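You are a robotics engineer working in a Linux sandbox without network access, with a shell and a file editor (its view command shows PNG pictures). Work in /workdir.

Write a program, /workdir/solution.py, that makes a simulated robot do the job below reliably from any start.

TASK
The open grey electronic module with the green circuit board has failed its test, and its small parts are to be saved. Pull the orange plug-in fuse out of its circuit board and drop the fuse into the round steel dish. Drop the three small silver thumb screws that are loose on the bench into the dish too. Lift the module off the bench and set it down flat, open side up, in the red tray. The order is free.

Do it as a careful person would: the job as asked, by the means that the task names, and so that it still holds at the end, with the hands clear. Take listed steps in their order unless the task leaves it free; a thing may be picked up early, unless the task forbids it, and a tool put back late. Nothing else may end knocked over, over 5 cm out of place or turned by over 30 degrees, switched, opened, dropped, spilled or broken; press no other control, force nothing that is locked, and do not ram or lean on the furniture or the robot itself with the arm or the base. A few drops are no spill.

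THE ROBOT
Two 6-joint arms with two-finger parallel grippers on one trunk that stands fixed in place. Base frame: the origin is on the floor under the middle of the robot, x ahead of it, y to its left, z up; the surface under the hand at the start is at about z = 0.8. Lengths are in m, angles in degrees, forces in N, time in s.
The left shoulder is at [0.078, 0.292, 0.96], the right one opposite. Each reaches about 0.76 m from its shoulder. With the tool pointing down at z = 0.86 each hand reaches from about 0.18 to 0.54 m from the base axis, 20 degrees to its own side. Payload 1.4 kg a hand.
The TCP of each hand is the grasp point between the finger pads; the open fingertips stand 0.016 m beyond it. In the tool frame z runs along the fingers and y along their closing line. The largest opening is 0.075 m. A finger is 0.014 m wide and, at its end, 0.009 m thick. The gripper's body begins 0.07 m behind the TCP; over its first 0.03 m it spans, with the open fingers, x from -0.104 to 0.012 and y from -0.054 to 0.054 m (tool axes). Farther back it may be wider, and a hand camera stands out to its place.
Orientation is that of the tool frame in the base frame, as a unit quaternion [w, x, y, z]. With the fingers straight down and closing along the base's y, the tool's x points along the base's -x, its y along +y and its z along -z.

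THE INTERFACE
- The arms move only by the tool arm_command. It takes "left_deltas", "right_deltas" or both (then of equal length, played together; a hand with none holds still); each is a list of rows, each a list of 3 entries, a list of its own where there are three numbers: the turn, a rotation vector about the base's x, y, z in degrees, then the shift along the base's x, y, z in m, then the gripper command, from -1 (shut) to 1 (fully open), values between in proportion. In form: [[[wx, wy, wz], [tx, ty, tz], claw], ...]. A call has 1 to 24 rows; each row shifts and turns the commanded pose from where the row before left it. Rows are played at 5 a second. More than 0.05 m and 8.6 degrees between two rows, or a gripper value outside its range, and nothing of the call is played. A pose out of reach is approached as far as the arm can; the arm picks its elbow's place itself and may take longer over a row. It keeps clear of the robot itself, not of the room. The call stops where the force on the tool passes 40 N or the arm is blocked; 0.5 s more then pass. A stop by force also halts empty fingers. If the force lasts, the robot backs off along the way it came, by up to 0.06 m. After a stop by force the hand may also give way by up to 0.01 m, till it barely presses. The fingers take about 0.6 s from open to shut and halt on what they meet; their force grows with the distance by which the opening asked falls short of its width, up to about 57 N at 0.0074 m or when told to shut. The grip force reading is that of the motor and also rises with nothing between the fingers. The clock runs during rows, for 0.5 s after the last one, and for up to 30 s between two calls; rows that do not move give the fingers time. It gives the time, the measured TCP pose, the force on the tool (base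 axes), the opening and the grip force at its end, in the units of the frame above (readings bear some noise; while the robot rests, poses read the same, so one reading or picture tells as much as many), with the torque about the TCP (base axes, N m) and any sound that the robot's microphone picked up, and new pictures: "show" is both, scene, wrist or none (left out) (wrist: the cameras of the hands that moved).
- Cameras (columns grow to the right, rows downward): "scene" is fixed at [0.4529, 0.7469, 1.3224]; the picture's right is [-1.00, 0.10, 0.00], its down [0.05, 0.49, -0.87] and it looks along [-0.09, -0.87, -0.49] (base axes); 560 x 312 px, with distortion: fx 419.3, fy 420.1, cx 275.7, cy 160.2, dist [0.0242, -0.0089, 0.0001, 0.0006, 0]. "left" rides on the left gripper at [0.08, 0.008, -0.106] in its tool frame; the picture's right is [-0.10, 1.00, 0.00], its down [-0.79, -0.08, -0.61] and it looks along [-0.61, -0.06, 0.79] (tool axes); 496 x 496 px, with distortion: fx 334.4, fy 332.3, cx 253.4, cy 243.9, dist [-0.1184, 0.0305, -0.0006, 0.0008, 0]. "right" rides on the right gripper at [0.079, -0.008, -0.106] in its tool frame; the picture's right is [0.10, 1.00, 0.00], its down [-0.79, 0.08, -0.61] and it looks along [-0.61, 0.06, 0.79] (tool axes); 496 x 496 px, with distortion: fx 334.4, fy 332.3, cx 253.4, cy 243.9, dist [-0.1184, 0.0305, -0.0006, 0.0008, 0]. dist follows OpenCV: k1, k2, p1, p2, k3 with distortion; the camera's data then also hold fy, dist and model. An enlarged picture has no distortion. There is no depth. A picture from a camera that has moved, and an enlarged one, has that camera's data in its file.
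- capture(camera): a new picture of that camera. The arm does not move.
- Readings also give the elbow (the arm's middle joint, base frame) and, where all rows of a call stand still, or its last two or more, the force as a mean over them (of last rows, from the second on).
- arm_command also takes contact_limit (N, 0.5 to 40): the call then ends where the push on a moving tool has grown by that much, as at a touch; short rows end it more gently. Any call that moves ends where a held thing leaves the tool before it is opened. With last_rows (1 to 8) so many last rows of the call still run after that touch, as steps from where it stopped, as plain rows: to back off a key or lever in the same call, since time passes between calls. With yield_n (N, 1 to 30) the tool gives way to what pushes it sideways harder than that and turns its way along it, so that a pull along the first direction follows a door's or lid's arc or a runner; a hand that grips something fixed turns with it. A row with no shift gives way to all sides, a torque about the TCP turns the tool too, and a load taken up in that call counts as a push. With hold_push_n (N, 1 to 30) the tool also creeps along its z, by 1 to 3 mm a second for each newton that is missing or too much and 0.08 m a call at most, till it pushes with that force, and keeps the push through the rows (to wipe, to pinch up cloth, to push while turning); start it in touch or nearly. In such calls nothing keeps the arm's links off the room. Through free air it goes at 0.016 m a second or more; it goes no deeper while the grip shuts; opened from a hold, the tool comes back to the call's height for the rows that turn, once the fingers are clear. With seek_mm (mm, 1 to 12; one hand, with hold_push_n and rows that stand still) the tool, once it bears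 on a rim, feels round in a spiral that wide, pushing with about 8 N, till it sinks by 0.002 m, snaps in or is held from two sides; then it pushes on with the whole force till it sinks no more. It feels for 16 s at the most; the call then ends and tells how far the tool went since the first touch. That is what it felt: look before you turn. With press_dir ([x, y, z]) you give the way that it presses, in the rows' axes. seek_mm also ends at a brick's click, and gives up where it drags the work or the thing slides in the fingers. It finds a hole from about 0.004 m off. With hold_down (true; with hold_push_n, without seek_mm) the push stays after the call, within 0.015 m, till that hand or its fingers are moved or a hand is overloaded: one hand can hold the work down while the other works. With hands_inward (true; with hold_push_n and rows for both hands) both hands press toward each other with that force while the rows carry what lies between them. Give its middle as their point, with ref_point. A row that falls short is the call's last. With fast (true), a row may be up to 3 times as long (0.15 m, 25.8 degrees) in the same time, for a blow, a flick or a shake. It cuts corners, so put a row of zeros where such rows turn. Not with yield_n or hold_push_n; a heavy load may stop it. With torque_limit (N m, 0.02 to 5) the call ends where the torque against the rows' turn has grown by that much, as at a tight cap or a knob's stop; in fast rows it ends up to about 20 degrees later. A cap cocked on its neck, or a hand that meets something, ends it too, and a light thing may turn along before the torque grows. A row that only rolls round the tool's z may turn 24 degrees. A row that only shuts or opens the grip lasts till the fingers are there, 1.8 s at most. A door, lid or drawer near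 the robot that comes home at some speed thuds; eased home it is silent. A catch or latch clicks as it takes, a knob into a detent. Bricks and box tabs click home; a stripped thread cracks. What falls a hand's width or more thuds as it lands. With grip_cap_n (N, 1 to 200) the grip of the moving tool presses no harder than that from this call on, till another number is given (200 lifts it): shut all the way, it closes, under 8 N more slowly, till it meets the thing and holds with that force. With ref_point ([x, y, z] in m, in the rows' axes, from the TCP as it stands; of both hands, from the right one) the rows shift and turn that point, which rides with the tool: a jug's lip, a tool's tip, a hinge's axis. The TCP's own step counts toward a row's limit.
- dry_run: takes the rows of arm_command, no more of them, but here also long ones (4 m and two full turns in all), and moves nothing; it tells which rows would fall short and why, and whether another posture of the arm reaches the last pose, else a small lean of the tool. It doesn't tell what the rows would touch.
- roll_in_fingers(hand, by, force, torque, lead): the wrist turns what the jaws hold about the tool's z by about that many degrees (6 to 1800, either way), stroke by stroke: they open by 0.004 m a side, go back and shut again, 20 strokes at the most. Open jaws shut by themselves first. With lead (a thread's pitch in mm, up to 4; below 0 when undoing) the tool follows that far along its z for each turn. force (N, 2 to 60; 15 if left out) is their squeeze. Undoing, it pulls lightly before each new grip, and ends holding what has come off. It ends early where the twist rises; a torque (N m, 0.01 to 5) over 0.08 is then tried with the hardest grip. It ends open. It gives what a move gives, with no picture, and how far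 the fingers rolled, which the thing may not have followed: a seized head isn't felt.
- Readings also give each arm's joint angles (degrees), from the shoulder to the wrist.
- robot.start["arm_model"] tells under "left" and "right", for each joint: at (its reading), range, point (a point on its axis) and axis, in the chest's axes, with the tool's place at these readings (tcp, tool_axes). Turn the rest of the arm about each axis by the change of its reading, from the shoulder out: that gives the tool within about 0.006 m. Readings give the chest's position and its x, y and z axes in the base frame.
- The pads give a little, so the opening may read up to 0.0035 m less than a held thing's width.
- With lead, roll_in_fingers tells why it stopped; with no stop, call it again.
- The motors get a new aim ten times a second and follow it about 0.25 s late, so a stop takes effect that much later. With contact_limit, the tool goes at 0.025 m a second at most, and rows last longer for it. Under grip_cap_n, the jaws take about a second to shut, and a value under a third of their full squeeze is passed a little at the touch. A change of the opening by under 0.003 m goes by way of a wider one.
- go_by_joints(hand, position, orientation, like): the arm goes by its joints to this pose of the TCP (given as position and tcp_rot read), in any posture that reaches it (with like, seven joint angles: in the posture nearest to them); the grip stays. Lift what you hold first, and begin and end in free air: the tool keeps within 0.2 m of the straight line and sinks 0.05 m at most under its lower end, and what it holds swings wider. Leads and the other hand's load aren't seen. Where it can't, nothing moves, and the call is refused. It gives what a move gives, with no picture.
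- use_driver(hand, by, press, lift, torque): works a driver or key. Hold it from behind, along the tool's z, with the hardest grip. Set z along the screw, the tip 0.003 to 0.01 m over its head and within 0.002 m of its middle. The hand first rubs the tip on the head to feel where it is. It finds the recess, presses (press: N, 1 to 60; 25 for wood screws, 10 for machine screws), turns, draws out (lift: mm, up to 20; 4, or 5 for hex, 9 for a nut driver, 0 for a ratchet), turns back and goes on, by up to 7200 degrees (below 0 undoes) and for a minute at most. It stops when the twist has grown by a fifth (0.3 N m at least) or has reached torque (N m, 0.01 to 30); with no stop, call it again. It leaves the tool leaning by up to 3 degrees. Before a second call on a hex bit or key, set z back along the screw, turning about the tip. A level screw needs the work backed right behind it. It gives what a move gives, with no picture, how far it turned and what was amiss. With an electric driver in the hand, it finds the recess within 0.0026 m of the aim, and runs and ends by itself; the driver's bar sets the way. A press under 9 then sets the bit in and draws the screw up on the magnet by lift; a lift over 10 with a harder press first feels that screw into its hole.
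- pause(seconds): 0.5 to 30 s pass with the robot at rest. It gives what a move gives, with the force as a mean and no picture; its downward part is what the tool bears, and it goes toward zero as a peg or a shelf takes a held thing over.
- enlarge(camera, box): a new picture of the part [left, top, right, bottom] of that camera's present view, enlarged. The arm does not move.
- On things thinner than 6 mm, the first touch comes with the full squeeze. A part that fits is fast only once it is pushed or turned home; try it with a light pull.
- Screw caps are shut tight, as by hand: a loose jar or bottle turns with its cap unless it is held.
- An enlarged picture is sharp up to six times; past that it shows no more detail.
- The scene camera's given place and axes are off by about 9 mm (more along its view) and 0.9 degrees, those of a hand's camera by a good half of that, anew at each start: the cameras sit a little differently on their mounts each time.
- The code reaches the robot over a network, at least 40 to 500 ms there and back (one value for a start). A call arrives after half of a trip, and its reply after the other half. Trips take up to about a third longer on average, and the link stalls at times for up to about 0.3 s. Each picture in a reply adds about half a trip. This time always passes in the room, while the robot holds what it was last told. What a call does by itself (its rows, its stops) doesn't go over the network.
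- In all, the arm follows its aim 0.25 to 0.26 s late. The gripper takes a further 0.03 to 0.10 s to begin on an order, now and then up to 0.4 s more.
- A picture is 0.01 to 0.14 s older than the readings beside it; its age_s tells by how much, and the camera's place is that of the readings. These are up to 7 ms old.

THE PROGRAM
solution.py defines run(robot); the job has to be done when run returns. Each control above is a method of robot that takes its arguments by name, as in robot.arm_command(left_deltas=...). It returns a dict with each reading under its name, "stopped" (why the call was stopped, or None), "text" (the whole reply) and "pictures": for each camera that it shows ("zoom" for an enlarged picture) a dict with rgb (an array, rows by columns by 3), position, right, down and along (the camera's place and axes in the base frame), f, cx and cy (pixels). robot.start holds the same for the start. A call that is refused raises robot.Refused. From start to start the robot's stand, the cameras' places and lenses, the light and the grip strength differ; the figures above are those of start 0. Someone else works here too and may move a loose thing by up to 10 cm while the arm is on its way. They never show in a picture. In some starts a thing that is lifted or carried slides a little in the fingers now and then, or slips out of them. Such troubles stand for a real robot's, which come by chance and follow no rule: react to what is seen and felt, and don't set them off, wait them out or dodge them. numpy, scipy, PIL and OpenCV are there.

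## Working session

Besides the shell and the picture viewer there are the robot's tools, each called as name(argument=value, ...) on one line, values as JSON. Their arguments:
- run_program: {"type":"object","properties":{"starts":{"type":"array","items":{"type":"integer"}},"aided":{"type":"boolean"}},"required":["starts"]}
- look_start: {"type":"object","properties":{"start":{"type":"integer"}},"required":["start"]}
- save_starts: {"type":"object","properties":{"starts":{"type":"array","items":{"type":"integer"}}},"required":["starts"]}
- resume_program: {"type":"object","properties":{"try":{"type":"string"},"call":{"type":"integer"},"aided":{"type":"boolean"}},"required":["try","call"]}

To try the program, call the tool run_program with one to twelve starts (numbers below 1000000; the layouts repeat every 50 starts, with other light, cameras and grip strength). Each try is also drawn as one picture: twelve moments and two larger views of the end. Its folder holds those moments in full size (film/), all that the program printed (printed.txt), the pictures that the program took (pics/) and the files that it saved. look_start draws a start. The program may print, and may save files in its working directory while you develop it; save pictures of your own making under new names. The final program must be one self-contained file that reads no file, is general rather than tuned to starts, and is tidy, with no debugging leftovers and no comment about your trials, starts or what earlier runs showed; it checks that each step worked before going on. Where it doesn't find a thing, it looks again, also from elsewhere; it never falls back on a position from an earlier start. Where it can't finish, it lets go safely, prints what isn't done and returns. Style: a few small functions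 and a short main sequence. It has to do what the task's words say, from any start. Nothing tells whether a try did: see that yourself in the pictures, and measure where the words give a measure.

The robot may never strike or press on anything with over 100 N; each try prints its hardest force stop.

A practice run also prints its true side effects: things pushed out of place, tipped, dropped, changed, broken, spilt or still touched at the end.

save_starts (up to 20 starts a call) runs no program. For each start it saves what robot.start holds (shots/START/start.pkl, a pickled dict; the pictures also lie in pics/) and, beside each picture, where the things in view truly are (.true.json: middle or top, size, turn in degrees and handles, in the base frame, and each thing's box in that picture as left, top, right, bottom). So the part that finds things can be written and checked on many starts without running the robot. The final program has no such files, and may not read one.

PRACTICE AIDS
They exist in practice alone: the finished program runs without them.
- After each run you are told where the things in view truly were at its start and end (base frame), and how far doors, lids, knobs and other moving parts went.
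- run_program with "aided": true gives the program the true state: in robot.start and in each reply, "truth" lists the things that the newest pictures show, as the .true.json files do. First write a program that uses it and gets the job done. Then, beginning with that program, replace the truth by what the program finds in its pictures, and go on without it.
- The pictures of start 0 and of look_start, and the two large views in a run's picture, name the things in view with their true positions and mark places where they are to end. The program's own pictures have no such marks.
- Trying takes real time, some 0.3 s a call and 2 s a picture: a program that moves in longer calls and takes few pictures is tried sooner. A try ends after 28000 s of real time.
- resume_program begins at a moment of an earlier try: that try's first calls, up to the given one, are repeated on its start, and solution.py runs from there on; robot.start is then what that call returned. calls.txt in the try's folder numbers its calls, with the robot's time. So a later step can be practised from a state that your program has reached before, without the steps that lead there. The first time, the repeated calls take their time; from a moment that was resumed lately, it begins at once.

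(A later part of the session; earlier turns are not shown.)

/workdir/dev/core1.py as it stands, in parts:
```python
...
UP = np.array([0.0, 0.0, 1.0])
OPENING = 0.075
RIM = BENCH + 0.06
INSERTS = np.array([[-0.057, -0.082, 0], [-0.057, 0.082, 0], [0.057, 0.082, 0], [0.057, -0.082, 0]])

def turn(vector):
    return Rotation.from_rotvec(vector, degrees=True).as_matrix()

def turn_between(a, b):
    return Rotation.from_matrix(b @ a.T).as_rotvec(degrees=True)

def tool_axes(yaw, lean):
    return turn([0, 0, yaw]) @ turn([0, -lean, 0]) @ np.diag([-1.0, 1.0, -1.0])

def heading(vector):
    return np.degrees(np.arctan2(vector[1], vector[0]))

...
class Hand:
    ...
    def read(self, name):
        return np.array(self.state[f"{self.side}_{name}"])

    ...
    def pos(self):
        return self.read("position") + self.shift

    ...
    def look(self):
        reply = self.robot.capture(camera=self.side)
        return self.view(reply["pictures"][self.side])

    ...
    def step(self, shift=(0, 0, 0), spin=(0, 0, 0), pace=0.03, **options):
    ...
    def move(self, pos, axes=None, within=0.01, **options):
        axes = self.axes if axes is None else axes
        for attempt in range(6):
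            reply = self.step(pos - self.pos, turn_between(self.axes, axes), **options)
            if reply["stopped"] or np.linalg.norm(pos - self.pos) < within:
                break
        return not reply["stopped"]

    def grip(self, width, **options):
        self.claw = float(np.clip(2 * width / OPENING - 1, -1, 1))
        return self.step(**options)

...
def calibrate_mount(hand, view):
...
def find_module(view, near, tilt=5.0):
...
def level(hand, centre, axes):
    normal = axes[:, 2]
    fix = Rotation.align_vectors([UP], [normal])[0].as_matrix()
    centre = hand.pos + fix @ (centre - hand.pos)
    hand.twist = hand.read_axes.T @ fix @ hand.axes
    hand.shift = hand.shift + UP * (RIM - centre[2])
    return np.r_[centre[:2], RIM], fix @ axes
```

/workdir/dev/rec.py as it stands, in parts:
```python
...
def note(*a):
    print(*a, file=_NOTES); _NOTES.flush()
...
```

View /workdir/tmp/a.png

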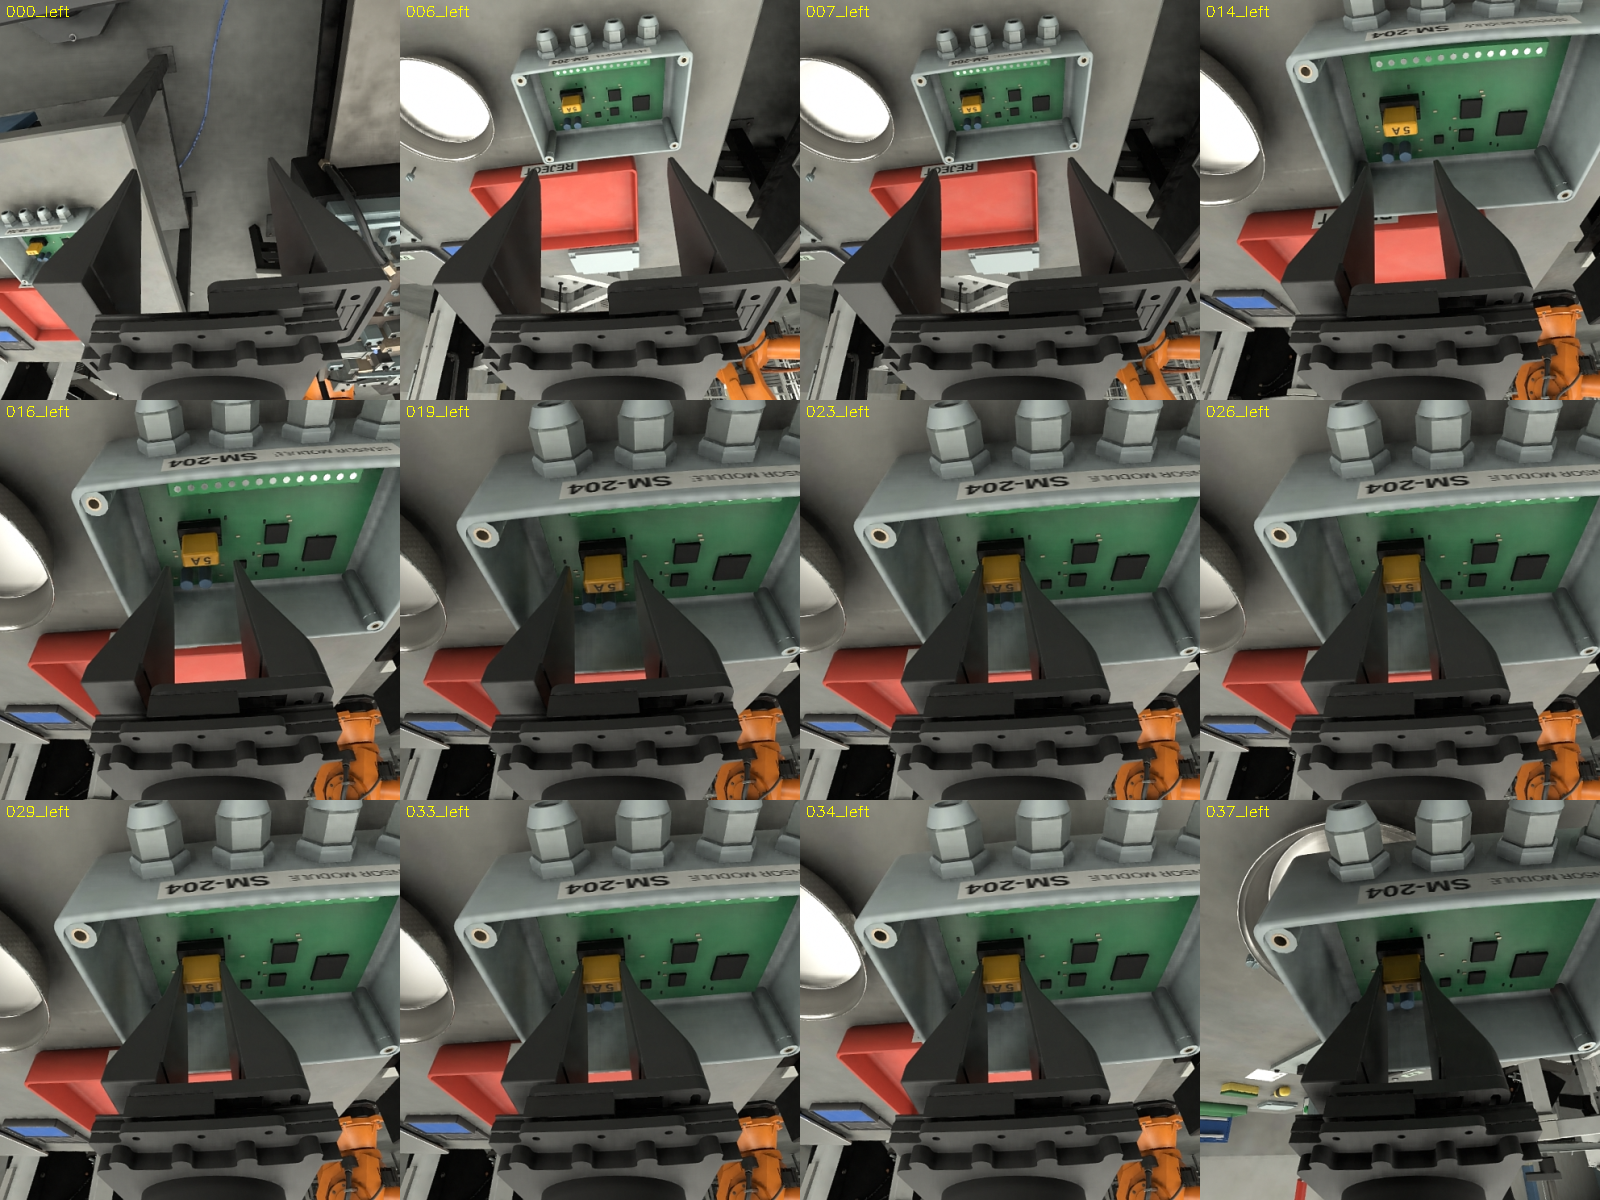

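```bash
cd /workdir && python -c "
import pickle
st=pickle.load(open('shots/0/start.pkl','rb'))
print(st['arm_model']['left']); print([k for k in st])
"; cat runs/007_start3/notes.txt | cut -c1-250 | head -30
```

```text
{'at': [23.32, 3.7, 0.0, 88.74, 87.64, 89.74, 23.28], 'range': [[-148.0, 173.0], [-88.0, 118.0], [0.0, 0.0], [2.0, 175.0], [-88.0, 88.0], [2.0, 178.0], [-118.0, 118.0]], 'point': [[0.06, 0.3, -0.0409], [0.0784, 0.2921, 0.0], [0.0784, 0.2921, 0.0], [0.094, 0.2853, 0.2635], [0.3211, 0.1874, 0.313], [0.3573, 0.1718, 0.2389], [0.3209, 0.1873, 0.2037]], 'axis': [[0.0, 0.0, -1.0], [0.3959, 0.9183, 0.0], [0.0, 0.0, 0.0], [0.3959, 0.9183, 0.0], [0.3959, 0.9183, 0.0], [0.9183, -0.3959, -0.0014], [0.003, 0.0036, 1.0]], 'slides': [False, False, False, False, False, False, False], 'tcp': [0.2765, 0.1869, 0.0728], 'tool_axes': [[-1.0, 0.0007, 0.003], [0.0007, 1.0, -0.0036], [-0.003, -0.0036, -1.0]]}
['stopped', 'text', 't', 'left_position', 'left_tcp_rot', 'left_wrist_force', 'left_moment', 'left_opening', 'left_gripper_force', 'left_joint angles', 'left_elbow', 'right_position', 'right_tcp_rot', 'right_wrist_force', 'right_moment', 'right_opening', 'right_gripper_force', 'right_joint angles', 'right_elbow', 'chest position', 'chest axes', 'pictures', 'arm_model']
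  #1 t=1 L d=[0.0, 0.0, 0.0] p=[259.7, 460.5, 1030.8] rv=[0.9, 0.1, 0.2] F=[-0.2, -0.8, 0.3] M=[-0.01, 0.0, -0.02] op=75.2 gf=0 
  #2 t=2 R d=[0.0, 0.0, 76.0] p=[398.0, -299.9, 953.1] rv=[-0.3, 1.1, 0.5] F=[-2.4, -0.9, -2.7] M=[0.0, -0.04, 0.05] op=74.9 gf=0 
  #3 t=3 R d=[-68.0, -0.0, -3.0] p=[332.8, -300.1, 956.5] rv=[-0.3, -10.9, -0.1] F=[4.4, 1.0, 2.5] M=[-0.03, 0.0, 0.03] op=74.9 gf=0 
  #4 t=4 R d=[0.0, 0.0, 0.0] p=[330.6, -299.7, 955.8] rv=[0.0, -10.7, -0.1] F=[0.8, 0.9, -0.5] M=[0.02, -0.01, -0.04] op=0.2 gf=44 
  #5 t=6 R d=[119.0, -20.0, -26.0] p=[450.9, -320.4, 936.1] rv=[-0.4, -46.1, -0.2] F=[0.0, 2.4, 2.8] M=[-0.04, 0.14, -0.08] op=0.2 gf=44 
  #6 t=10 R d=[-1.0, 0.0, -6.0] p=[448.4, -320.7, 923.1] rv=[35.2, -34.9, -84.2] F=[3.1, 1.1, 0.2] M=[-0.07, 0.1, -0.02] op=0.2 gf=44 
  #7 t=11 R d=[2.0, 1.0, -93.0] p=[451.7, -320.6, 835.3] rv=[36.1, -35.8, -84.9] F=[-0.7, -1.6, -0.3] M=[0.0, -0.04, 0.07] op=0.2 gf=44 
  #8 t=12 R d=[-2.0, 1.0, -5.0] p=[449.0, -320.0, 828.4] rv=[35.2, -35.1, -85.2] F=[-0.2, 0.5, 4.1] M=[0.04, 0.09, -0.01] op=0.2 gf=44 
  #9 t=14 R d=[0.0, 0.0, -40.0] p=[449.7, -319.3, 810.4] rv=[35.8, -35.4, -85.0] F=[-2.2, -0.5, -1.1] M=[-0.05, 0.04, 0.01] op=0.2 gf=43 {'stopped in row 2 (right hand)': "the force on the tool changed by as much as was asked; the commanded pose now 
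  #10 t=16 R d=[0.0, 0.0, 0.0] p=[455.0, -319.6, 808.3] rv=[39.1, -37.0, -83.6] F=[-12.5, -2.5, 16.3] M=[-0.15, 0.1, -0.04] op=0.2 gf=43 
  #11 t=19 R d=[0.0, 0.0, 0.0] p=[457.0, -319.2, 807.9] rv=[40.1, -37.6, -83.4] F=[-15.0, -3.8, 17.7] M=[-0.14, 0.1, -0.09] op=0.2 gf=43 
  #12 pause 
[-14.9, -2.1, 17.8] [0.457, -0.3191, 0.8079]
  #13 t=21 R d=[0.0, 0.0, 30.0] p=[447.2, -318.1, 810.4] rv=[36.0, -34.5, -85.2] F=[1.8, -0.4, -4.5] M=[0.06, -0.12, 0.04] op=0.2 gf=43 
  #14 t=22 R d=[0.0, 0.0, 50.0] p=[445.9, -318.3, 858.9] rv=[35.1, -34.1, -85.4] F=[0.4, -0.4, -3.2] M=[0.01, -0.09, 0.0] op=0.2 gf=44 
  #15 t=25 L d=[170.0, -290.0, -11.0] p=[426.2, 169.8, 1019.5] rv=[-0.5, -14.8, -0.3] F=[-7.9, 2.6, -5.7] M=[-0.08, 0.02, -0.06] op=75.2 gf=0 
  #16 capture left {'taken': ''}
mount [ 4.1  2.6 -9.1] miss [[-0.1 -0.  -0.1]
 [ 0.1  0.   0.1]]
  #17 capture left {'taken': ''}
  #18 t=27 L d=[0.0, 0.0, 0.0] p=[428.5, 168.7, 1020.0] rv=[-0.5, -15.1, -0.1] F=[-3.6, 2.0, -3.0] M=[-0.04, -0.01, -0.05] op=36.1 gf=0 
  #19 t=29 L d=[67.0, -39.0, -154.0] p=[495.4, 132.1, 869.8] rv=[-1.1, -12.2, 0.6] F=[-10.1, 3.8, -1.1] M=[-0.07, -0.04, -0.04] op=36.1 gf=0 
  #20 t=30 L d=[0.0, -2.0, -4.0] p=[496.5, 130.8, 866.6] rv=[-1.5, -12.1, 0.7] F=[-5.2, 1.8, -0.4] M=[0.03, -0.01, -0.02] op=36.1 gf=0 
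  #21 t=30 L d=[-1.0, -1.0, -26.0] p=[497.5, 128.7, 843.3] rv=[-1.8, -12.9, 0.7] F=[0.7, -0.4, 2.2] M=[0.04, 0.07, -0.05] op=36.1 gf=0 
  #22 t=31 L d=[-2.0, 1.0, -2.0] p=[495.4, 129.2, 839.6] rv=[-2.0, -12.2, 0.7] F=[1.7, -0.8, 1.6] M=[0.09, -0.02, 0.03] op=36.1 gf=0 
  #23 t=36 R d=[-46.0, 188.0, 81.0] p=[400.7, -131.1, 942.6] rv=[16.3, -38.3, 42.8] F=[0.0, 0.2, 0.0] M=[-0.05, 0.09, -0.05] op=0.2 gf=43 
0 45 35 ['row 2 (row 2: the arm would meet the other arm; short by 0.048 m and 0.0 degrees; no clear post', 'row 1, 2 (row 1: the arm would meet the other arm; short by 0.012 m and 0.0 degrees; no clear p', 'row 1, 2 (row 1: the arm would meet the ot
0 45 50 ['every row is in reach', 'row 2 (row 2: the arm would meet the other arm; short by 0.017 m and 0.0 degrees; no clear post', 'row 2 (row 2: the arm would meet the other arm; short by 0.025 m and 0.0 degrees; no clear post']
0 65 35 ['row 2 (row 2: the arm would meet the other arm; short by 0.039 m and 0.0 degrees; no clear post', 'row 1, 2 (row 1: the arm would meet the other arm; short by 0.003 m and 0.0 degrees; no clear p', 'row 1, 2 (row 1: the arm would meet the ot
0 65 50 ['every row is in reach', 'every row is in reach', 'every row is in reach']
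```

```bash
cd /workdir && python - <<'E'
s=open('dev/core1.py').read()
s=s.replace('''    def grip(self, width, **options):''','''    def chain(self, angles):
        model = self.robot.start["arm_model"][self.side]
        rot, off, lines = np.eye(3), np.zeros(3), []
        for at, point, axis, angle in zip(model["at"], np.array(model["point"]), np.array(model["axis"]), angles):
            lines.append((rot @ point + off, rot @ axis))
            spin = turn(axis * (angle - at))
            off, rot = off + rot @ (point - spin @ point), rot @ spin
        return rot @ model["tcp"] + off, rot, lines

    def strain(self, force):
        angles = self.read("joint angles")
        tcp, rot, lines = self.chain(angles)
        torques = np.array([np.cross(axis, tcp - point) @ force for point, axis in lines])
        bent_tcp, bent_rot, _ = self.chain(angles + np.degrees(torques / STIFFNESS))
        return bent_tcp - tcp, turn_between(rot, bent_rot)

    def grip(self, width, **options):''')
s=s.replace('OPENING = 0.075\n','OPENING = 0.075\nSTIFFNESS = np.array([80, 80, 80, 80, 10, 10, 10])\n')
open('dev/core1.py','w').write(s)
E
cat > dev/e6.py <<'E'

def T(robot, name): return [(t['centre'], t['yaw'], t['tilt']) for t in robot.truth if t['name'] == name]
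def run(robot):
    state = dict(robot.start); L, R = Hand(robot, 'left', state), Hand(robot, 'right', state)
    m = np.array(T(robot, 'electronic module')[0][0]) + [0.012, 0, 0.03]; tray = np.array(T(robot, 'reject tray')[0][0]); dish = np.array(T(robot, 'steel parts dish')[0][0])
    for h in (L, R): h.move(np.r_[h.pos[:2], max(h.pos[2], 0.96)])
    R.move(dish + [-0.03, -0.2, 0.19], tool_axes(10, 20))
    calibrate_mount(R, R.look())
    L.move(m + [-0.07, 0, 0.16], tool_axes(0, 15))
    v = L.look(); calibrate_mount(L, v); v = L.look()
    n, c, centre, axes = find_module(v, m); note('module', n, c, centre, turn_between(np.eye(3), axes))
    centre, axes = level(L, centre, axes); note('level', centre, turn_between(np.eye(3), L.twist), L.shift)
    yaw = heading(axes[:, 0]); lean = 12
    # hold
    R.grip(0)
    B = tool_axes(yaw + 60, 42) @ turn([0, 0, 90])
    spot = lambda c, a: c + a @ [-0.025, -0.0885, 0] - B[:, 2] * 0.006
    R.move(spot(centre, axes) + [-0.03, -0.06, 0.09], B)
    n, c, rc, ra = find_module(R.look(), centre); note('R module', n, c, rc, turn_between(np.eye(3), ra))
    rc, ra = level(R, rc, ra); note('level', rc, turn_between(np.eye(3), R.twist), R.shift)
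    R.move(spot(rc, ra) + UP * 0.025, B, within=0.003)
    o = find_module(R.look(), rc, 1.0); note('track', o and (o[0], o[1], o[2], turn_between(np.eye(3), o[3])))
    if o: rc, ra = o[2:]
    R.move(spot(rc, ra) + UP * 0.02, B, within=0.002)
    R.step([0, 0, -0.03], contact_limit=4); R.look(); note('   ', T(robot, 'electronic module'), 'short', (R.pos - spot(rc, ra)) * 1000)
    d, w = R.strain(-UP * 12); note('strain', d, w)
    for i in range(3):
        R.step(d / 3, w / 3, pace=0.01); note('   ', T(robot, 'electronic module'))
    R.look()
    L.grip(0.036)
    for hgt in (0.05, 0.025):
        fuse = centre + axes @ [-0.004, -0.04, -0.018]; A = tool_axes(yaw, lean)
        goal = fuse - A @ [-0.004, 0, 0.004]
        L.move(goal + UP * hgt, A, within=0.002)
        o = find_module(L.look(), centre, 1.0); note('track', o and (o[0], o[1], o[2], turn_between(np.eye(3), o[3])))
        if o: centre, axes = o[2:]
    fuse = centre + axes @ [-0.004, -0.04, -0.018]; goal = fuse - A @ [-0.004, 0, 0.004]
    L.move(goal, A, within=0.0015, pace=0.01); L.look()
    L.grip(0); L.step(); L.look(); R.look()
    z0 = L.pos[2]; dl, wl = L.strain(UP * 10); note('strain', dl, wl); tot = 0
    for i in range(12):
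        L.step(dl / 4, wl / 4, pace=0.005); tot += 1; note('   ', T(robot, 'electronic module'), T(robot, 'plug-in fuse'), R.read('position'), R.read('wrist_force'))
        if i % 2: R.look()
        if L.pos[2] > z0 + 0.022: break
    L.look(); R.look()
    L.step([0, 0, 0.04], show='both')
    R.step(-d + UP * 0.03, -w); note('   ', T(robot, 'electronic module'))
    R.move(R.pos + [-0.05, -0.15, 0.06]); R.move(np.array([0.33, -0.3, 1.0]), tool_axes(20, 20))
    d = dish + [0, 0, 0.09]; A = tool_axes(heading(d - [0.06, 0.3, 0]), 25)
    L.move(d, A); L.look(); L.move(d - UP * 0.06); L.look(); L.grip(0.036); L.look(); L.move(d + UP * 0.04)
    note('   ', T(robot, 'plug-in fuse'))
    # module
    L.move(m + [-0.07, 0.03, 0.14], tool_axes(0, 15))
    n, c, centre, axes = find_module(L.look(), m); note('module', n, c, centre, turn_between(np.eye(3), axes))
    centre, axes = level(L, centre, axes); yaw = heading(axes[:, 0]); A = tool_axes(yaw, 52)
    goal = centre + axes @ [0.0, 0.0885, -0.015]
    L.move(goal + [-0.03, 0, 0.06], A, within=0.003)
    o = find_module(L.look(), centre, 1.0); note('track', o and (o[0], o[1], o[2], turn_between(np.eye(3), o[3])))
    if o: centre, axes = o[2:]
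    goal = centre + axes @ [0.0, 0.0885, -0.015]
    L.move(goal + [0, 0, 0.04], A, within=0.003); L.look()
    L.move(goal, A, within=0.002, pace=0.01); L.look(); robot.capture(camera='scene')
    L.grip(0); L.step(); L.look(); note('   ', T(robot, 'electronic module'))
    for i in range(7):
        L.step([0, 0, 0.012], pace=0.006); note('   ', T(robot, 'electronic module'))
    L.look(); robot.capture(camera='scene'); robot.pause(seconds=1)
    want = tray + [-0.1125 + 0.089 + 0.012, 0.02, 0]; d = want - m; d[2] = 0
    p0 = L.pos
    for i in range(4):
        L.step(d / 4, pace=0.015); note('   ', T(robot, 'electronic module'))
    robot.capture(camera='scene'); L.look()
    for i in range(14):
        L.step([0, 0, -0.007], pace=0.004); note('   ', T(robot, 'electronic module'), T(robot, 'reject tray'))
        if L.pos[2] < goal[2] + 0.003: break
    L.look(); robot.capture(camera='scene')
    L.grip(0.03); note('   ', T(robot, 'electronic module'))
    L.step([-0.03, 0, 0.06], pace=0.015); L.look()
E
cat dev/core1.py dev/e6.py dev/rec.py > solution.py
```

```text
(no output)
```

run_program(starts=[3], aided=true)

```text
start 3: the program ran to its end; ended at 103 s after 116 calls; force stops 0; side effects: module doesn't lie flat; picture: runs/008_start3/film.png
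truly, at the start (base frame, m): electronic module middle [0.488, 0.17, 0.83], turned -90.0 degrees; plug-in fuse middle [0.496, 0.13, 0.828], turned -90.0 degrees; steel parts dish middle [0.48, -0.04, 0.821], turned -90.0 degrees; lid thumb screw middle [0.43, -0.17, 0.813], turned -90.0 degrees; lid thumb screw middle [0.51, -0.18, 0.813], turned -90.0 degrees; lid thumb screw middle [0.59, -0.16, 0.813], turned -90.0 degrees; reject tray middle [0.73, 0.07, 0.82], turned -90.0 degrees; left bench drawer middle [0.47, -0.15, 0.675], slid to 0.0 (shut 0.0, open 0.36)
truly, at the end (base frame, m): electronic module middle [0.703, 0.092, 0.843], turned -91.0 degrees; plug-in fuse middle [0.477, -0.029, 0.819], turned -152.0 degrees; steel parts dish middle [0.48, -0.04, 0.821], turned -90.0 degrees; lid thumb screw middle [0.43, -0.17, 0.813], turned -90.0 degrees; lid thumb screw middle [0.51, -0.18, 0.813], turned -90.0 degrees; lid thumb screw middle [0.59, -0.16, 0.813], turned -90.0 degrees; reject tray middle [0.743, 0.065, 0.82], turned -90.0 degrees; module lid middle [0.99, 0.12, 0.81], turned -90.0 degrees; left bench drawer middle [0.47, -0.15, 0.675], slid to 0.0 (shut 0.0, open 0.36); ink pad middle [0.91, -0.215, 0.808], turned -90.0 degrees
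truly, parts that move: left bench drawer slides from 0 (shut) to 360 (open) mm: 0 at the start, 0 to 0 on the way, 0 at the end; contact pins slides from 0 (shut) to 2 (open) mm: -0 at the start, -0 to -0 on the way, -0 at the end
```

```bash
cd /workdir && cut -c1-210 runs/008_start3/notes.txt | grep -v capture
```

```text
  #1 t=1 L d=[0.0, 0.0, 0.0] p=[259.7, 460.5, 1030.8] rv=[0.9, 0.1, 0.2] F=[-0.2, -0.8, 0.3] M=[-0.01, 0.0, -0.02] op=75.2 gf=0 
  #2 t=2 R d=[0.0, 0.0, 76.0] p=[398.3, -299.8, 953.8] rv=[-0.3, 0.9, 0.5] F=[-0.8, -0.9, -1.7] M=[0.0, -0.02, 0.06] op=74.9 gf=0 
  #3 t=3 R d=[52.0, 60.0, 57.0] p=[448.9, -241.5, 1010.3] rv=[1.7, -19.4, 9.2] F=[2.4, -0.4, 0.2] M=[0.01, 0.04, 0.06] op=74.9 gf=0 
mount [-6.   7.4  6. ] miss [[ 3.  -0.1  3.5]
 [-3.   0.1 -3.5]]
  #5 t=7 L d=[170.0, -291.0, -11.0] p=[429.2, 165.7, 1022.8] rv=[-0.6, -15.1, -0.2] F=[0.4, 0.7, -1.1] M=[-0.07, 0.03, -0.05] op=75.2 gf=0 
mount [ 2.3  2.3 -8.1] miss [[ 0.2 -0.   0.2]
 [-0.2  0.  -0.2]]
module 4 -1.434751870709603 [0.506  0.1649 0.8552] [-1.6712  0.1545  0.3966]
level [0.5065 0.1698 0.86  ] [-1.6147 -0.1399  0.4359] [0.     0.     0.0046]
  #8 t=9 R d=[0.0, 0.0, 0.0] p=[451.8, -240.9, 1013.3] rv=[1.8, -20.3, 9.5] F=[4.7, -0.5, 1.5] M=[0.0, 0.03, 0.0] op=0.0 gf=44 
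  #9 t=11 R d=[-2.0, 259.0, -59.0] p=[448.9, 12.2, 966.1] rv=[40.8, -12.2, -28.2] F=[-4.4, -2.4, -0.3] M=[-0.08, -0.12, 0.01] op=0.0 gf=43 
  #10 t=12 R d=[1.0, 5.0, -12.0] p=[450.3, 19.2, 953.4] rv=[41.0, -10.9, -28.3] F=[1.0, -0.4, 3.1] M=[-0.1, 0.04, 0.05] op=0.0 gf=44 
R module 3 -0.8517513273973658 [0.5096 0.1641 0.8577] [-4.2267  1.6416 -1.0649]
level [0.5122 0.1706 0.86  ] [-4.4908  0.4636  0.4206] [ 0.      0.     -0.0104]
  #12 t=13 R d=[33.0, 60.0, -54.0] p=[480.9, 82.4, 900.5] rv=[37.1, -9.5, -27.8] F=[-8.8, -6.1, -0.8] M=[0.06, -0.03, 0.03] op=0.0 gf=44 
  #13 t=14 R d=[3.0, -3.0, -1.0] p=[483.3, 80.4, 899.5] rv=[36.5, -10.0, -28.4] F=[-4.3, -2.6, 1.4] M=[0.01, -0.04, 0.0] op=0.0 gf=43 
track (np.int64(2), np.float64(-0.17650577584832944), array([0.5135, 0.1721, 0.8544]), array([-0.0678,  0.0487, -1.7287]))
  #15 t=16 R d=[1.0, 0.0, -10.0] p=[485.3, 81.1, 892.4] rv=[36.8, -10.7, -28.3] F=[-7.2, -5.2, 0.4] M=[-0.02, -0.07, -0.04] op=0.0 gf=44 
  #16 t=17 R d=[-1.0, -0.0, -3.0] p=[484.3, 81.0, 889.8] rv=[36.5, -10.6, -28.4] F=[-4.7, -2.6, 1.1] M=[0.04, -0.04, 0.02] op=0.0 gf=44 
  #17 t=18 R d=[0.0, 0.0, -30.0] p=[482.9, 79.2, 883.1] rv=[35.8, -10.0, -28.8] F=[-2.0, -1.7, -0.8] M=[0.02, -0.01, 0.01] op=0.0 gf=44 {'stopped in row 1 (right hand)': "the force on the tool changed by as muc
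    [([0.488, 0.17, 0.83], -90.0, 0)] short [-0.9977 -1.6911 13.6911]
strain [-0.0356 -0.0394 -0.0769] [-12.4512   9.6555  -0.5143]
  #19 t=19 R d=[-12.0, -13.0, -26.0] p=[474.7, 70.0, 870.3] rv=[32.3, -8.9, -29.2] F=[2.0, 0.7, 1.7] M=[0.0, 0.02, 0.0] op=0.0 gf=44 
    [([0.488, 0.17, 0.83], -90.0, 0)]
  #20 t=21 R d=[-12.0, -13.0, -26.0] p=[474.2, 68.7, 868.4] rv=[31.9, -8.9, -29.1] F=[-0.2, -0.9, 6.1] M=[0.05, -0.1, -0.02] op=0.0 gf=43 
    [([0.488, 0.17, 0.83], -90.0, 0)]
  #21 t=22 R d=[-12.0, -13.0, -26.0] p=[473.7, 66.9, 865.3] rv=[31.2, -8.6, -29.2] F=[-1.8, -1.8, 9.7] M=[0.13, -0.06, -0.02] op=0.0 gf=43 
    [([0.488, 0.17, 0.83], -90.0, 0)]
  #23 t=23 L d=[0.0, 0.0, 0.0] p=[429.5, 165.9, 1022.8] rv=[-0.6, -15.1, -0.2] F=[-1.8, -0.4, -0.2] M=[-0.01, 0.01, 0.0] op=36.1 gf=0 
  #24 t=25 L d=[68.0, -36.0, -132.0] p=[494.6, 131.9, 892.9] rv=[-1.1, -12.2, 0.5] F=[-10.1, 4.1, -2.3] M=[0.05, 0.01, -0.04] op=36.1 gf=0 
  #25 t=26 L d=[3.0, -2.0, -2.0] p=[501.3, 128.7, 891.5] rv=[-1.6, -12.2, 0.6] F=[-3.3, 1.9, 0.1] M=[0.04, -0.01, -0.01] op=36.1 gf=0 
  #26 t=27 L d=[-3.0, 1.0, -1.0] p=[497.9, 128.7, 886.9] rv=[-2.0, -11.4, 0.8] F=[4.3, -0.5, 0.4] M=[0.07, 0.03, -0.05] op=36.1 gf=0 
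  #27 t=27 L d=[0.0, 1.0, 4.0] p=[497.4, 129.1, 887.4] rv=[-1.7, -11.5, 0.7] F=[4.1, -1.1, 0.0] M=[0.01, 0.03, 0.04] op=36.1 gf=0 
  #28 t=28 L d=[1.0, 1.0, 3.0] p=[497.1, 129.3, 887.8] rv=[-1.5, -11.4, 0.7] F=[9.9, -4.5, 0.9] M=[-0.05, 0.11, -0.03] op=36.1 gf=0 
  #29 t=29 L d=[1.0, 0.0, 3.0] p=[497.6, 129.8, 889.2] rv=[-1.7, -11.8, 0.8] F=[-3.0, -0.4, -1.8] M=[-0.03, -0.04, 0.05] op=36.1 gf=0 
track (np.int64(2), np.float64(-0.028232667382146342), array([0.5038, 0.1697, 0.8624]), array([ 0.0137, -0.0095,  0.4211]))
  #31 t=30 L d=[-2.0, -0.0, -21.0] p=[497.8, 129.0, 872.1] rv=[-1.8, -12.3, 0.8] F=[7.3, -2.8, 1.3] M=[-0.03, 0.05, 0.01] op=36.1 gf=0 
  #32 t=31 L d=[-2.0, 1.0, -4.0] p=[496.1, 130.0, 868.9] rv=[-1.5, -11.9, 0.6] F=[-2.4, 1.3, 0.3] M=[-0.06, -0.01, 0.0] op=36.1 gf=0 
track (np.int64(2), np.float64(-2.143166334374995e-05), array([0.5035, 0.1684, 0.8625]), array([ 0.0004, -0.0003,  0.1999]))
  #34 t=32 L d=[-1.0, -2.0, -26.0] p=[495.9, 129.3, 850.3] rv=[-1.8, -12.5, 0.5] F=[1.4, -0.4, 1.0] M=[0.0, 0.05, 0.0] op=36.1 gf=0 
  #35 t=33 L d=[-1.0, -1.0, -7.0] p=[493.8, 129.2, 841.8] rv=[-1.6, -11.9, 0.5] F=[-5.8, 2.1, 0.5] M=[-0.02, -0.07, -0.03] op=36.1 gf=0 
  #36 t=34 L d=[1.0, -1.0, 1.0] p=[494.7, 128.0, 841.0] rv=[-1.5, -11.7, 0.7] F=[-5.6, 3.0, -0.6] M=[-0.05, -0.06, -0.04] op=36.1 gf=0 
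  #37 t=35 L d=[0.0, 0.0, 2.0] p=[495.0, 128.1, 840.6] rv=[-1.6, -11.8, 0.8] F=[3.1, -1.4, 0.6] M=[0.0, 0.02, -0.01] op=36.1 gf=0 
  #38 t=36 L d=[-0.0, 0.0, 2.0] p=[494.3, 129.3, 840.7] rv=[-1.5, -11.6, 0.8] F=[1.5, 0.1, 0.4] M=[-0.01, -0.02, 0.0] op=36.1 gf=0 
  #39 t=36 L d=[1.0, -1.0, 2.0] p=[493.7, 129.1, 840.4] rv=[-1.4, -11.5, 0.7] F=[-4.9, 1.4, -1.3] M=[-0.06, -0.01, 0.03] op=36.1 gf=0 
  #41 t=38 L d=[0.0, 0.0, 0.0] p=[493.7, 128.5, 840.6] rv=[-1.4, -11.6, 0.8] F=[-0.9, 0.7, 0.4] M=[-0.03, 0.02, 0.02] op=20.7 gf=58 
  #42 t=38 L d=[0.0, 0.0, 0.0] p=[493.7, 128.5, 840.6] rv=[-1.4, -11.6, 0.8] F=[-0.9, 0.2, 0.6] M=[-0.04, 0.04, 0.0] op=20.7 gf=58 
strain [ 0.015 -0.007  0.034] [-2.3101 -4.9084 -0.0418]
  #45 t=40 L d=[4.0, -2.0, 8.0] p=[494.1, 128.9, 841.1] rv=[-1.6, -11.6, 0.7] F=[0.7, -0.5, -2.8] M=[0.04, 0.08, 0.05] op=20.7 gf=58 
    [([0.488, 0.17, 0.83], -90.0, 0)] [([0.496, 0.13, 0.828], -90.0, 0)] [0.4736 0.0668 0.8648] [-1.4 -2.8  8.4]
  #46 t=41 L d=[4.0, -2.0, 8.0] p=[500.8, 125.7, 854.5] rv=[-2.2, -13.2, 0.6] F=[-1.7, 0.0, -2.0] M=[0.0, -0.06, 0.02] op=20.7 gf=58 {'heard': 'pop'}
    [([0.488, 0.17, 0.83], -90.0, 0)] [([0.503, 0.127, 0.841], -90.0, 1)] [0.4736 0.0668 0.8648] [-1.8 -2.1  9.3]
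  #48 t=42 L d=[4.0, -2.0, 8.0] p=[503.5, 124.3, 860.7] rv=[-2.5, -14.2, 0.7] F=[0.3, 0.1, -1.7] M=[-0.01, -0.03, 0.01] op=20.7 gf=58 
    [([0.488, 0.17, 0.83], -90.0, 0)] [([0.506, 0.126, 0.847], -90.0, 1)] [0.4736 0.0668 0.8648] [-1.2 -1.6 10.2]
  #49 t=43 L d=[4.0, -2.0, 8.0] p=[509.5, 122.0, 872.3] rv=[-3.3, -16.0, 0.7] F=[6.6, -2.6, 0.4] M=[0.03, 0.08, -0.01] op=20.7 gf=58 
    [([0.488, 0.17, 0.83], -90.0, 0)] [([0.512, 0.124, 0.859], -90.0, 3)] [0.4736 0.0668 0.8648] [-2.6 -1.8  9.2]
  #53 t=44 L d=[0.0, 0.0, 40.0] p=[507.8, 122.0, 910.0] rv=[-3.3, -16.1, 0.6] F=[-0.5, 1.0, -1.3] M=[0.01, -0.05, -0.05] op=20.7 gf=58 
  #54 t=46 R d=[36.0, 39.0, 107.0] p=[481.6, 76.7, 902.6] rv=[34.7, -9.3, -28.7] F=[7.7, 3.2, -1.3] M=[0.03, -0.02, 0.08] op=0.0 gf=43 
    [([0.488, 0.17, 0.83], -90.0, 0)]
  #55 t=48 R d=[-50.0, -150.0, 60.0] p=[437.3, -68.6, 971.8] rv=[35.4, -10.3, -28.8] F=[7.1, 1.6, 1.7] M=[-0.03, -0.05, -0.05] op=0.0 gf=43 
  #56 t=48 R d=[-6.0, -5.0, -9.0] p=[428.1, -72.6, 962.2] rv=[34.5, -8.9, -28.8] F=[3.7, 2.1, 1.0] M=[-0.12, 0.08, -0.1] op=0.0 gf=43 
  #57 t=51 R d=[-98.0, -227.0, 48.0] p=[333.3, -301.1, 1013.3] rv=[-0.2, -20.7, 19.8] F=[3.9, 1.5, 3.5] M=[0.04, 0.04, -0.05] op=0.0 gf=43 
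  #58 t=53 L d=[-28.0, -162.0, -4.0] p=[480.8, -41.5, 918.5] rv=[-10.6, -24.4, -37.9] F=[-12.1, 7.5, -3.2] M=[0.02, -0.12, 0.03] op=20.7 gf=58 
  #59 t=54 L d=[-1.0, 2.0, -12.0] p=[480.4, -40.8, 908.4] rv=[-10.2, -23.6, -38.2] F=[-6.4, 5.4, -1.9] M=[-0.03, -0.04, 0.06] op=20.7 gf=58 
  #61 t=55 L d=[-0.0, 1.0, -62.0] p=[481.4, -41.2, 847.1] rv=[-10.2, -23.4, -38.3] F=[-2.6, 1.0, 1.7] M=[0.05, 0.07, 0.07] op=20.7 gf=59 
  #63 t=56 L d=[0.0, 0.0, 0.0] p=[481.2, -41.0, 847.0] rv=[-10.1, -23.3, -38.5] F=[-0.5, 0.0, 2.2] M=[0.09, 0.0, 0.06] op=35.4 gf=0 
  #65 t=58 L d=[-1.0, 1.0, 99.0] p=[480.2, -39.4, 946.9] rv=[-10.2, -23.7, -38.6] F=[-9.2, 7.3, -3.0] M=[-0.01, -0.05, -0.02] op=35.4 gf=0 
    [([0.477, -0.029, 0.819], -152.0, 90)]
  #66 t=60 L d=[-50.0, 239.0, 49.0] p=[432.6, 199.0, 986.6] rv=[-2.1, -14.1, -0.2] F=[6.0, -1.4, 2.1] M=[-0.06, -0.03, -0.04] op=35.4 gf=0 
module 4 -1.0905460587781024 [0.5071 0.1711 0.8605] [ 0.0256 -0.2375  0.5436]
  #68 t=62 L d=[43.0, 61.0, -86.0] p=[472.7, 262.0, 903.3] rv=[-1.4, -51.7, 0.8] F=[4.2, -1.2, 0.4] M=[0.02, 0.15, 0.11] op=35.4 gf=0 
  #69 t=63 L d=[3.0, -2.0, -3.0] p=[475.2, 260.3, 904.6] rv=[-1.7, -52.5, 0.6] F=[-0.3, -0.4, 1.2] M=[0.0, 0.04, 0.01] op=35.4 gf=0 
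  #70 t=64 L d=[1.0, -1.0, -4.0] p=[476.2, 260.0, 900.2] rv=[-1.4, -52.2, 0.2] F=[-1.6, 0.6, 1.1] M=[-0.01, 0.03, 0.02] op=35.4 gf=0 
track (np.int64(2), np.float64(-0.36161479692774023), array([0.5028, 0.168 , 0.8657]), array([ 0.0369, -0.1599,  0.2878]))
  #72 t=65 L d=[26.0, -3.0, -14.0] p=[498.0, 255.4, 880.2] rv=[-1.4, -51.3, -0.1] F=[-5.2, 2.4, 0.8] M=[-0.04, 0.08, -0.02] op=35.4 gf=0 
  #73 t=66 L d=[4.0, 1.0, 6.0] p=[503.3, 255.5, 886.0] rv=[-1.4, -52.2, 0.1] F=[-3.9, 1.4, -0.9] M=[-0.06, 0.0, -0.04] op=35.4 gf=0 
  #75 t=68 L d=[-1.0, 1.0, -40.0] p=[506.7, 256.7, 853.8] rv=[-1.4, -53.0, 0.2] F=[-3.3, 0.1, 2.4] M=[-0.04, 0.06, 0.06] op=35.4 gf=0 
  #76 t=68 L d=[-4.0, -0.0, -7.0] p=[503.7, 256.3, 846.3] rv=[-1.4, -52.2, 0.1] F=[1.4, -0.4, 1.9] M=[-0.02, 0.05, -0.02] op=35.4 gf=0 
  #79 t=70 L d=[0.0, 0.0, 0.0] p=[503.7, 256.8, 846.3] rv=[-1.1, -52.3, 0.4] F=[-0.2, -0.1, 0.7] M=[0.07, 0.08, 0.13] op=4.0 gf=58 
  #80 t=71 L d=[0.0, 0.0, 0.0] p=[503.7, 256.8, 846.3] rv=[-1.1, -52.3, 0.4] F=[0.5, -0.5, 1.6] M=[0.02, 0.16, 0.08] op=4.0 gf=58 
    [([0.487, 0.17, 0.83], -90.0, 0)]
  #82 t=72 L d=[0.0, 0.0, 12.0] p=[502.4, 256.7, 847.5] rv=[-1.2, -51.8, 0.2] F=[1.7, 0.5, -5.3] M=[-0.06, -0.39, 0.05] op=4.0 gf=58 
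    [([0.486, 0.17, 0.831], -90.0, 1)]
  #83 t=73 L d=[0.0, 0.0, 12.0] p=[494.1, 257.6, 850.9] rv=[-0.9, -49.7, 0.2] F=[4.8, -0.9, -7.4] M=[-0.09, -0.38, 0.11] op=4.0 gf=58 
    [([0.477, 0.171, 0.834], -90.0, 3)]
  #84 t=74 L d=[0.0, 0.0, 12.0] p=[487.7, 259.6, 854.9] rv=[-0.5, -48.2, -0.1] F=[1.0, -0.6, -8.1] M=[0.15, -0.29, 0.1] op=4.0 gf=58 
    [([0.469, 0.173, 0.837], -91.0, 4)]
  #85 t=75 L d=[0.0, 0.0, 12.0] p=[481.9, 262.2, 860.2] rv=[0.4, -46.2, -0.7] F=[-3.4, 0.1, -6.3] M=[0.2, -0.27, 0.06] op=4.0 gf=58 
    [([0.462, 0.175, 0.842], -91.0, 7)]
  #86 t=76 L d=[0.0, 0.0, 12.0] p=[477.8, 263.9, 868.7] rv=[0.9, -44.9, -1.2] F=[-0.7, 0.3, -8.0] M=[0.33, -0.21, 0.04] op=4.0 gf=58 
    [([0.457, 0.178, 0.849], -91.0, 8)]
  #87 t=77 L d=[0.0, 0.0, 12.0] p=[479.2, 264.1, 879.9] rv=[1.1, -45.2, -1.2] F=[0.1, -0.1, -8.6] M=[0.37, -0.19, 0.02] op=4.0 gf=58 
    [([0.459, 0.178, 0.86], -91.0, 8)]
  #88 t=78 L d=[0.0, 0.0, 12.0] p=[479.1, 264.7, 891.6] rv=[1.1, -45.2, -1.3] F=[-0.6, -0.4, -7.9] M=[0.37, -0.18, -0.02] op=4.0 gf=58 
    [([0.458, 0.178, 0.871], -91.0, 8)]
  #91 pause 
  #92 t=81 L d=[55.0, -20.0, 0.0] p=[535.8, 245.6, 897.9] rv=[1.3, -46.2, -1.8] F=[-5.5, 0.5, -5.0] M=[0.4, -0.19, -0.09] op=4.0 gf=58 
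    [([0.515, 0.161, 0.877], -91.0, 7)]
  #93 t=82 L d=[55.0, -20.0, 0.0] p=[595.2, 225.1, 900.9] rv=[0.8, -47.1, -1.3] F=[-6.7, 2.3, -4.6] M=[0.28, -0.29, -0.06] op=4.0 gf=58 
    [([0.576, 0.141, 0.88], -91.0, 6)]
  #94 t=84 L d=[55.0, -20.0, 0.0] p=[649.3, 204.8, 897.1] rv=[0.8, -46.7, -1.6] F=[-10.4, 2.7, -5.1] M=[0.25, -0.19, -0.06] op=4.0 gf=58 
    [([0.629, 0.12, 0.876], -92.0, 7)]
  #95 t=85 L d=[55.0, -20.0, 0.0] p=[703.5, 188.0, 893.9] rv=[1.4, -46.3, -1.8] F=[-14.4, 3.5, -5.4] M=[0.32, -0.18, -0.04] op=4.0 gf=58 
    [([0.684, 0.104, 0.871], -91.0, 7)]
  #98 t=87 L d=[0.0, 0.0, -7.0] p=[705.0, 186.7, 893.4] rv=[1.2, -46.8, -1.3] F=[5.7, -1.3, -0.9] M=[0.31, 0.13, -0.04] op=4.0 gf=58 
    [([0.685, 0.102, 0.87], -91.0, 7)] [([0.746, 0.065, 0.82], -91.0, 0)]
  #99 t=88 L d=[0.0, 0.0, -7.0] p=[707.1, 184.8, 890.2] rv=[0.6, -47.1, -0.8] F=[0.5, 0.6, -0.4] M=[0.05, 0.17, -0.06] op=4.0 gf=58 
    [([0.688, 0.1, 0.869], -91.0, 6)] [([0.746, 0.065, 0.82], -91.0, 0)]
  #100 t=89 L d=[0.0, 0.0, -7.0] p=[708.7, 184.6, 882.5] rv=[0.2, -47.4, -0.8] F=[2.6, -0.5, -1.5] M=[0.34, -0.05, 0.01] op=4.1 gf=58 
    [([0.689, 0.1, 0.862], -91.0, 8)] [([0.745, 0.065, 0.82], -91.0, 0)]
  #101 t=90 L d=[0.0, 0.0, -7.0] p=[710.3, 184.4, 880.2] rv=[0.0, -47.9, -0.7] F=[11.6, -2.1, 0.9] M=[0.15, 0.44, -0.05] op=3.7 gf=58 
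    [([0.69, 0.099, 0.86], -91.0, 10)] [([0.745, 0.065, 0.82], -91.0, 0)]
  #102 t=90 L d=[0.0, 0.0, -7.0] p=[708.8, 185.1, 870.4] rv=[0.4, -47.5, -0.7] F=[-2.1, 0.5, -2.0] M=[0.15, -0.04, -0.03] op=3.7 gf=58 
    [([0.689, 0.1, 0.85], -91.0, 10)] [([0.744, 0.065, 0.82], -91.0, 0)]
  #103 t=92 L d=[0.0, 0.0, -7.0] p=[714.3, 182.5, 866.5] rv=[-0.2, -49.2, -0.4] F=[8.8, -0.3, -2.7] M=[0.05, -0.14, 0.0] op=3.7 gf=58 
    [([0.694, 0.097, 0.847], -91.0, 8)] [([0.744, 0.065, 0.82], -91.0, 0)]
  #104 t=93 L d=[0.0, 0.0, -7.0] p=[716.8, 181.2, 864.5] rv=[-0.7, -50.1, -0.4] F=[14.8, -2.4, -1.7] M=[-0.18, -0.21, -0.11] op=3.7 gf=58 
    [([0.697, 0.095, 0.845], -91.0, 7)] [([0.744, 0.065, 0.82], -91.0, 0)]
  #105 t=94 L d=[0.0, 0.0, -7.0] p=[717.9, 180.2, 860.9] rv=[-1.2, -50.4, 0.0] F=[2.2, 0.0, 0.3] M=[-0.19, 0.1, -0.06] op=3.7 gf=58 
    [([0.699, 0.094, 0.843], -91.0, 7)] [([0.744, 0.065, 0.82], -91.0, 0)]
  #106 t=95 L d=[0.0, 0.0, -7.0] p=[717.8, 180.0, 860.6] rv=[-1.3, -50.7, 0.1] F=[9.5, -1.3, 3.2] M=[-0.1, 0.68, -0.04] op=3.7 gf=58 
    [([0.699, 0.094, 0.843], -90.0, 7)] [([0.744, 0.065, 0.82], -91.0, 0)]
  #107 t=96 L d=[0.0, 0.0, -7.0] p=[719.0, 179.4, 860.8] rv=[-1.4, -51.1, 0.1] F=[10.6, -1.9, 4.3] M=[-0.07, 0.92, -0.04] op=3.7 gf=58 
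    [([0.7, 0.094, 0.844], -91.0, 6)] [([0.744, 0.065, 0.82], -91.0, 0)]
  #108 t=97 L d=[0.0, 0.0, -7.0] p=[720.8, 179.0, 861.2] rv=[-1.5, -51.7, 0.0] F=[9.2, -1.2, 5.0] M=[-0.03, 1.07, -0.07] op=3.7 gf=58 
    [([0.702, 0.093, 0.844], -91.0, 5)] [([0.744, 0.065, 0.82], -91.0, 0)]
  #109 t=98 L d=[0.0, 0.0, -7.0] p=[720.8, 178.7, 861.3] rv=[-1.5, -52.1, 0.1] F=[6.0, -1.5, 6.5] M=[-0.06, 1.16, -0.08] op=3.7 gf=58 
    [([0.702, 0.093, 0.845], -91.0, 5)] [([0.744, 0.065, 0.82], -91.0, 0)]
  #110 t=98 L d=[0.0, 0.0, -7.0] p=[721.5, 178.5, 860.9] rv=[-1.7, -52.6, -0.1] F=[-0.7, 1.2, 7.7] M=[0.0, 1.16, -0.09] op=3.7 gf=58 
    [([0.703, 0.092, 0.845], -91.0, 5)] [([0.744, 0.065, 0.82], -91.0, 0)]
  #111 t=100 L d=[0.0, 0.0, -7.0] p=[722.9, 177.9, 860.9] rv=[-1.8, -53.2, 0.0] F=[4.0, -0.5, 7.9] M=[0.03, 1.13, -0.1] op=3.7 gf=58 
    [([0.703, 0.092, 0.845], -91.0, 5)] [([0.744, 0.065, 0.82], -91.0, 0)]
  #114 t=102 L d=[0.0, 0.0, 0.0] p=[722.7, 179.3, 862.5] rv=[-1.8, -53.1, -0.1] F=[0.9, 0.4, 0.2] M=[0.03, -0.01, -0.03] op=30.2 gf=0 
    [([0.703, 0.092, 0.843], -91.0, 7)]
  #115 t=103 L d=[-30.0, 0.0, 60.0] p=[690.4, 177.6, 881.6] rv=[-1.3, -51.6, -0.5] F=[8.2, -1.9, 0.6] M=[0.0, -0.05, -0.06] op=30.2 gf=0 
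```

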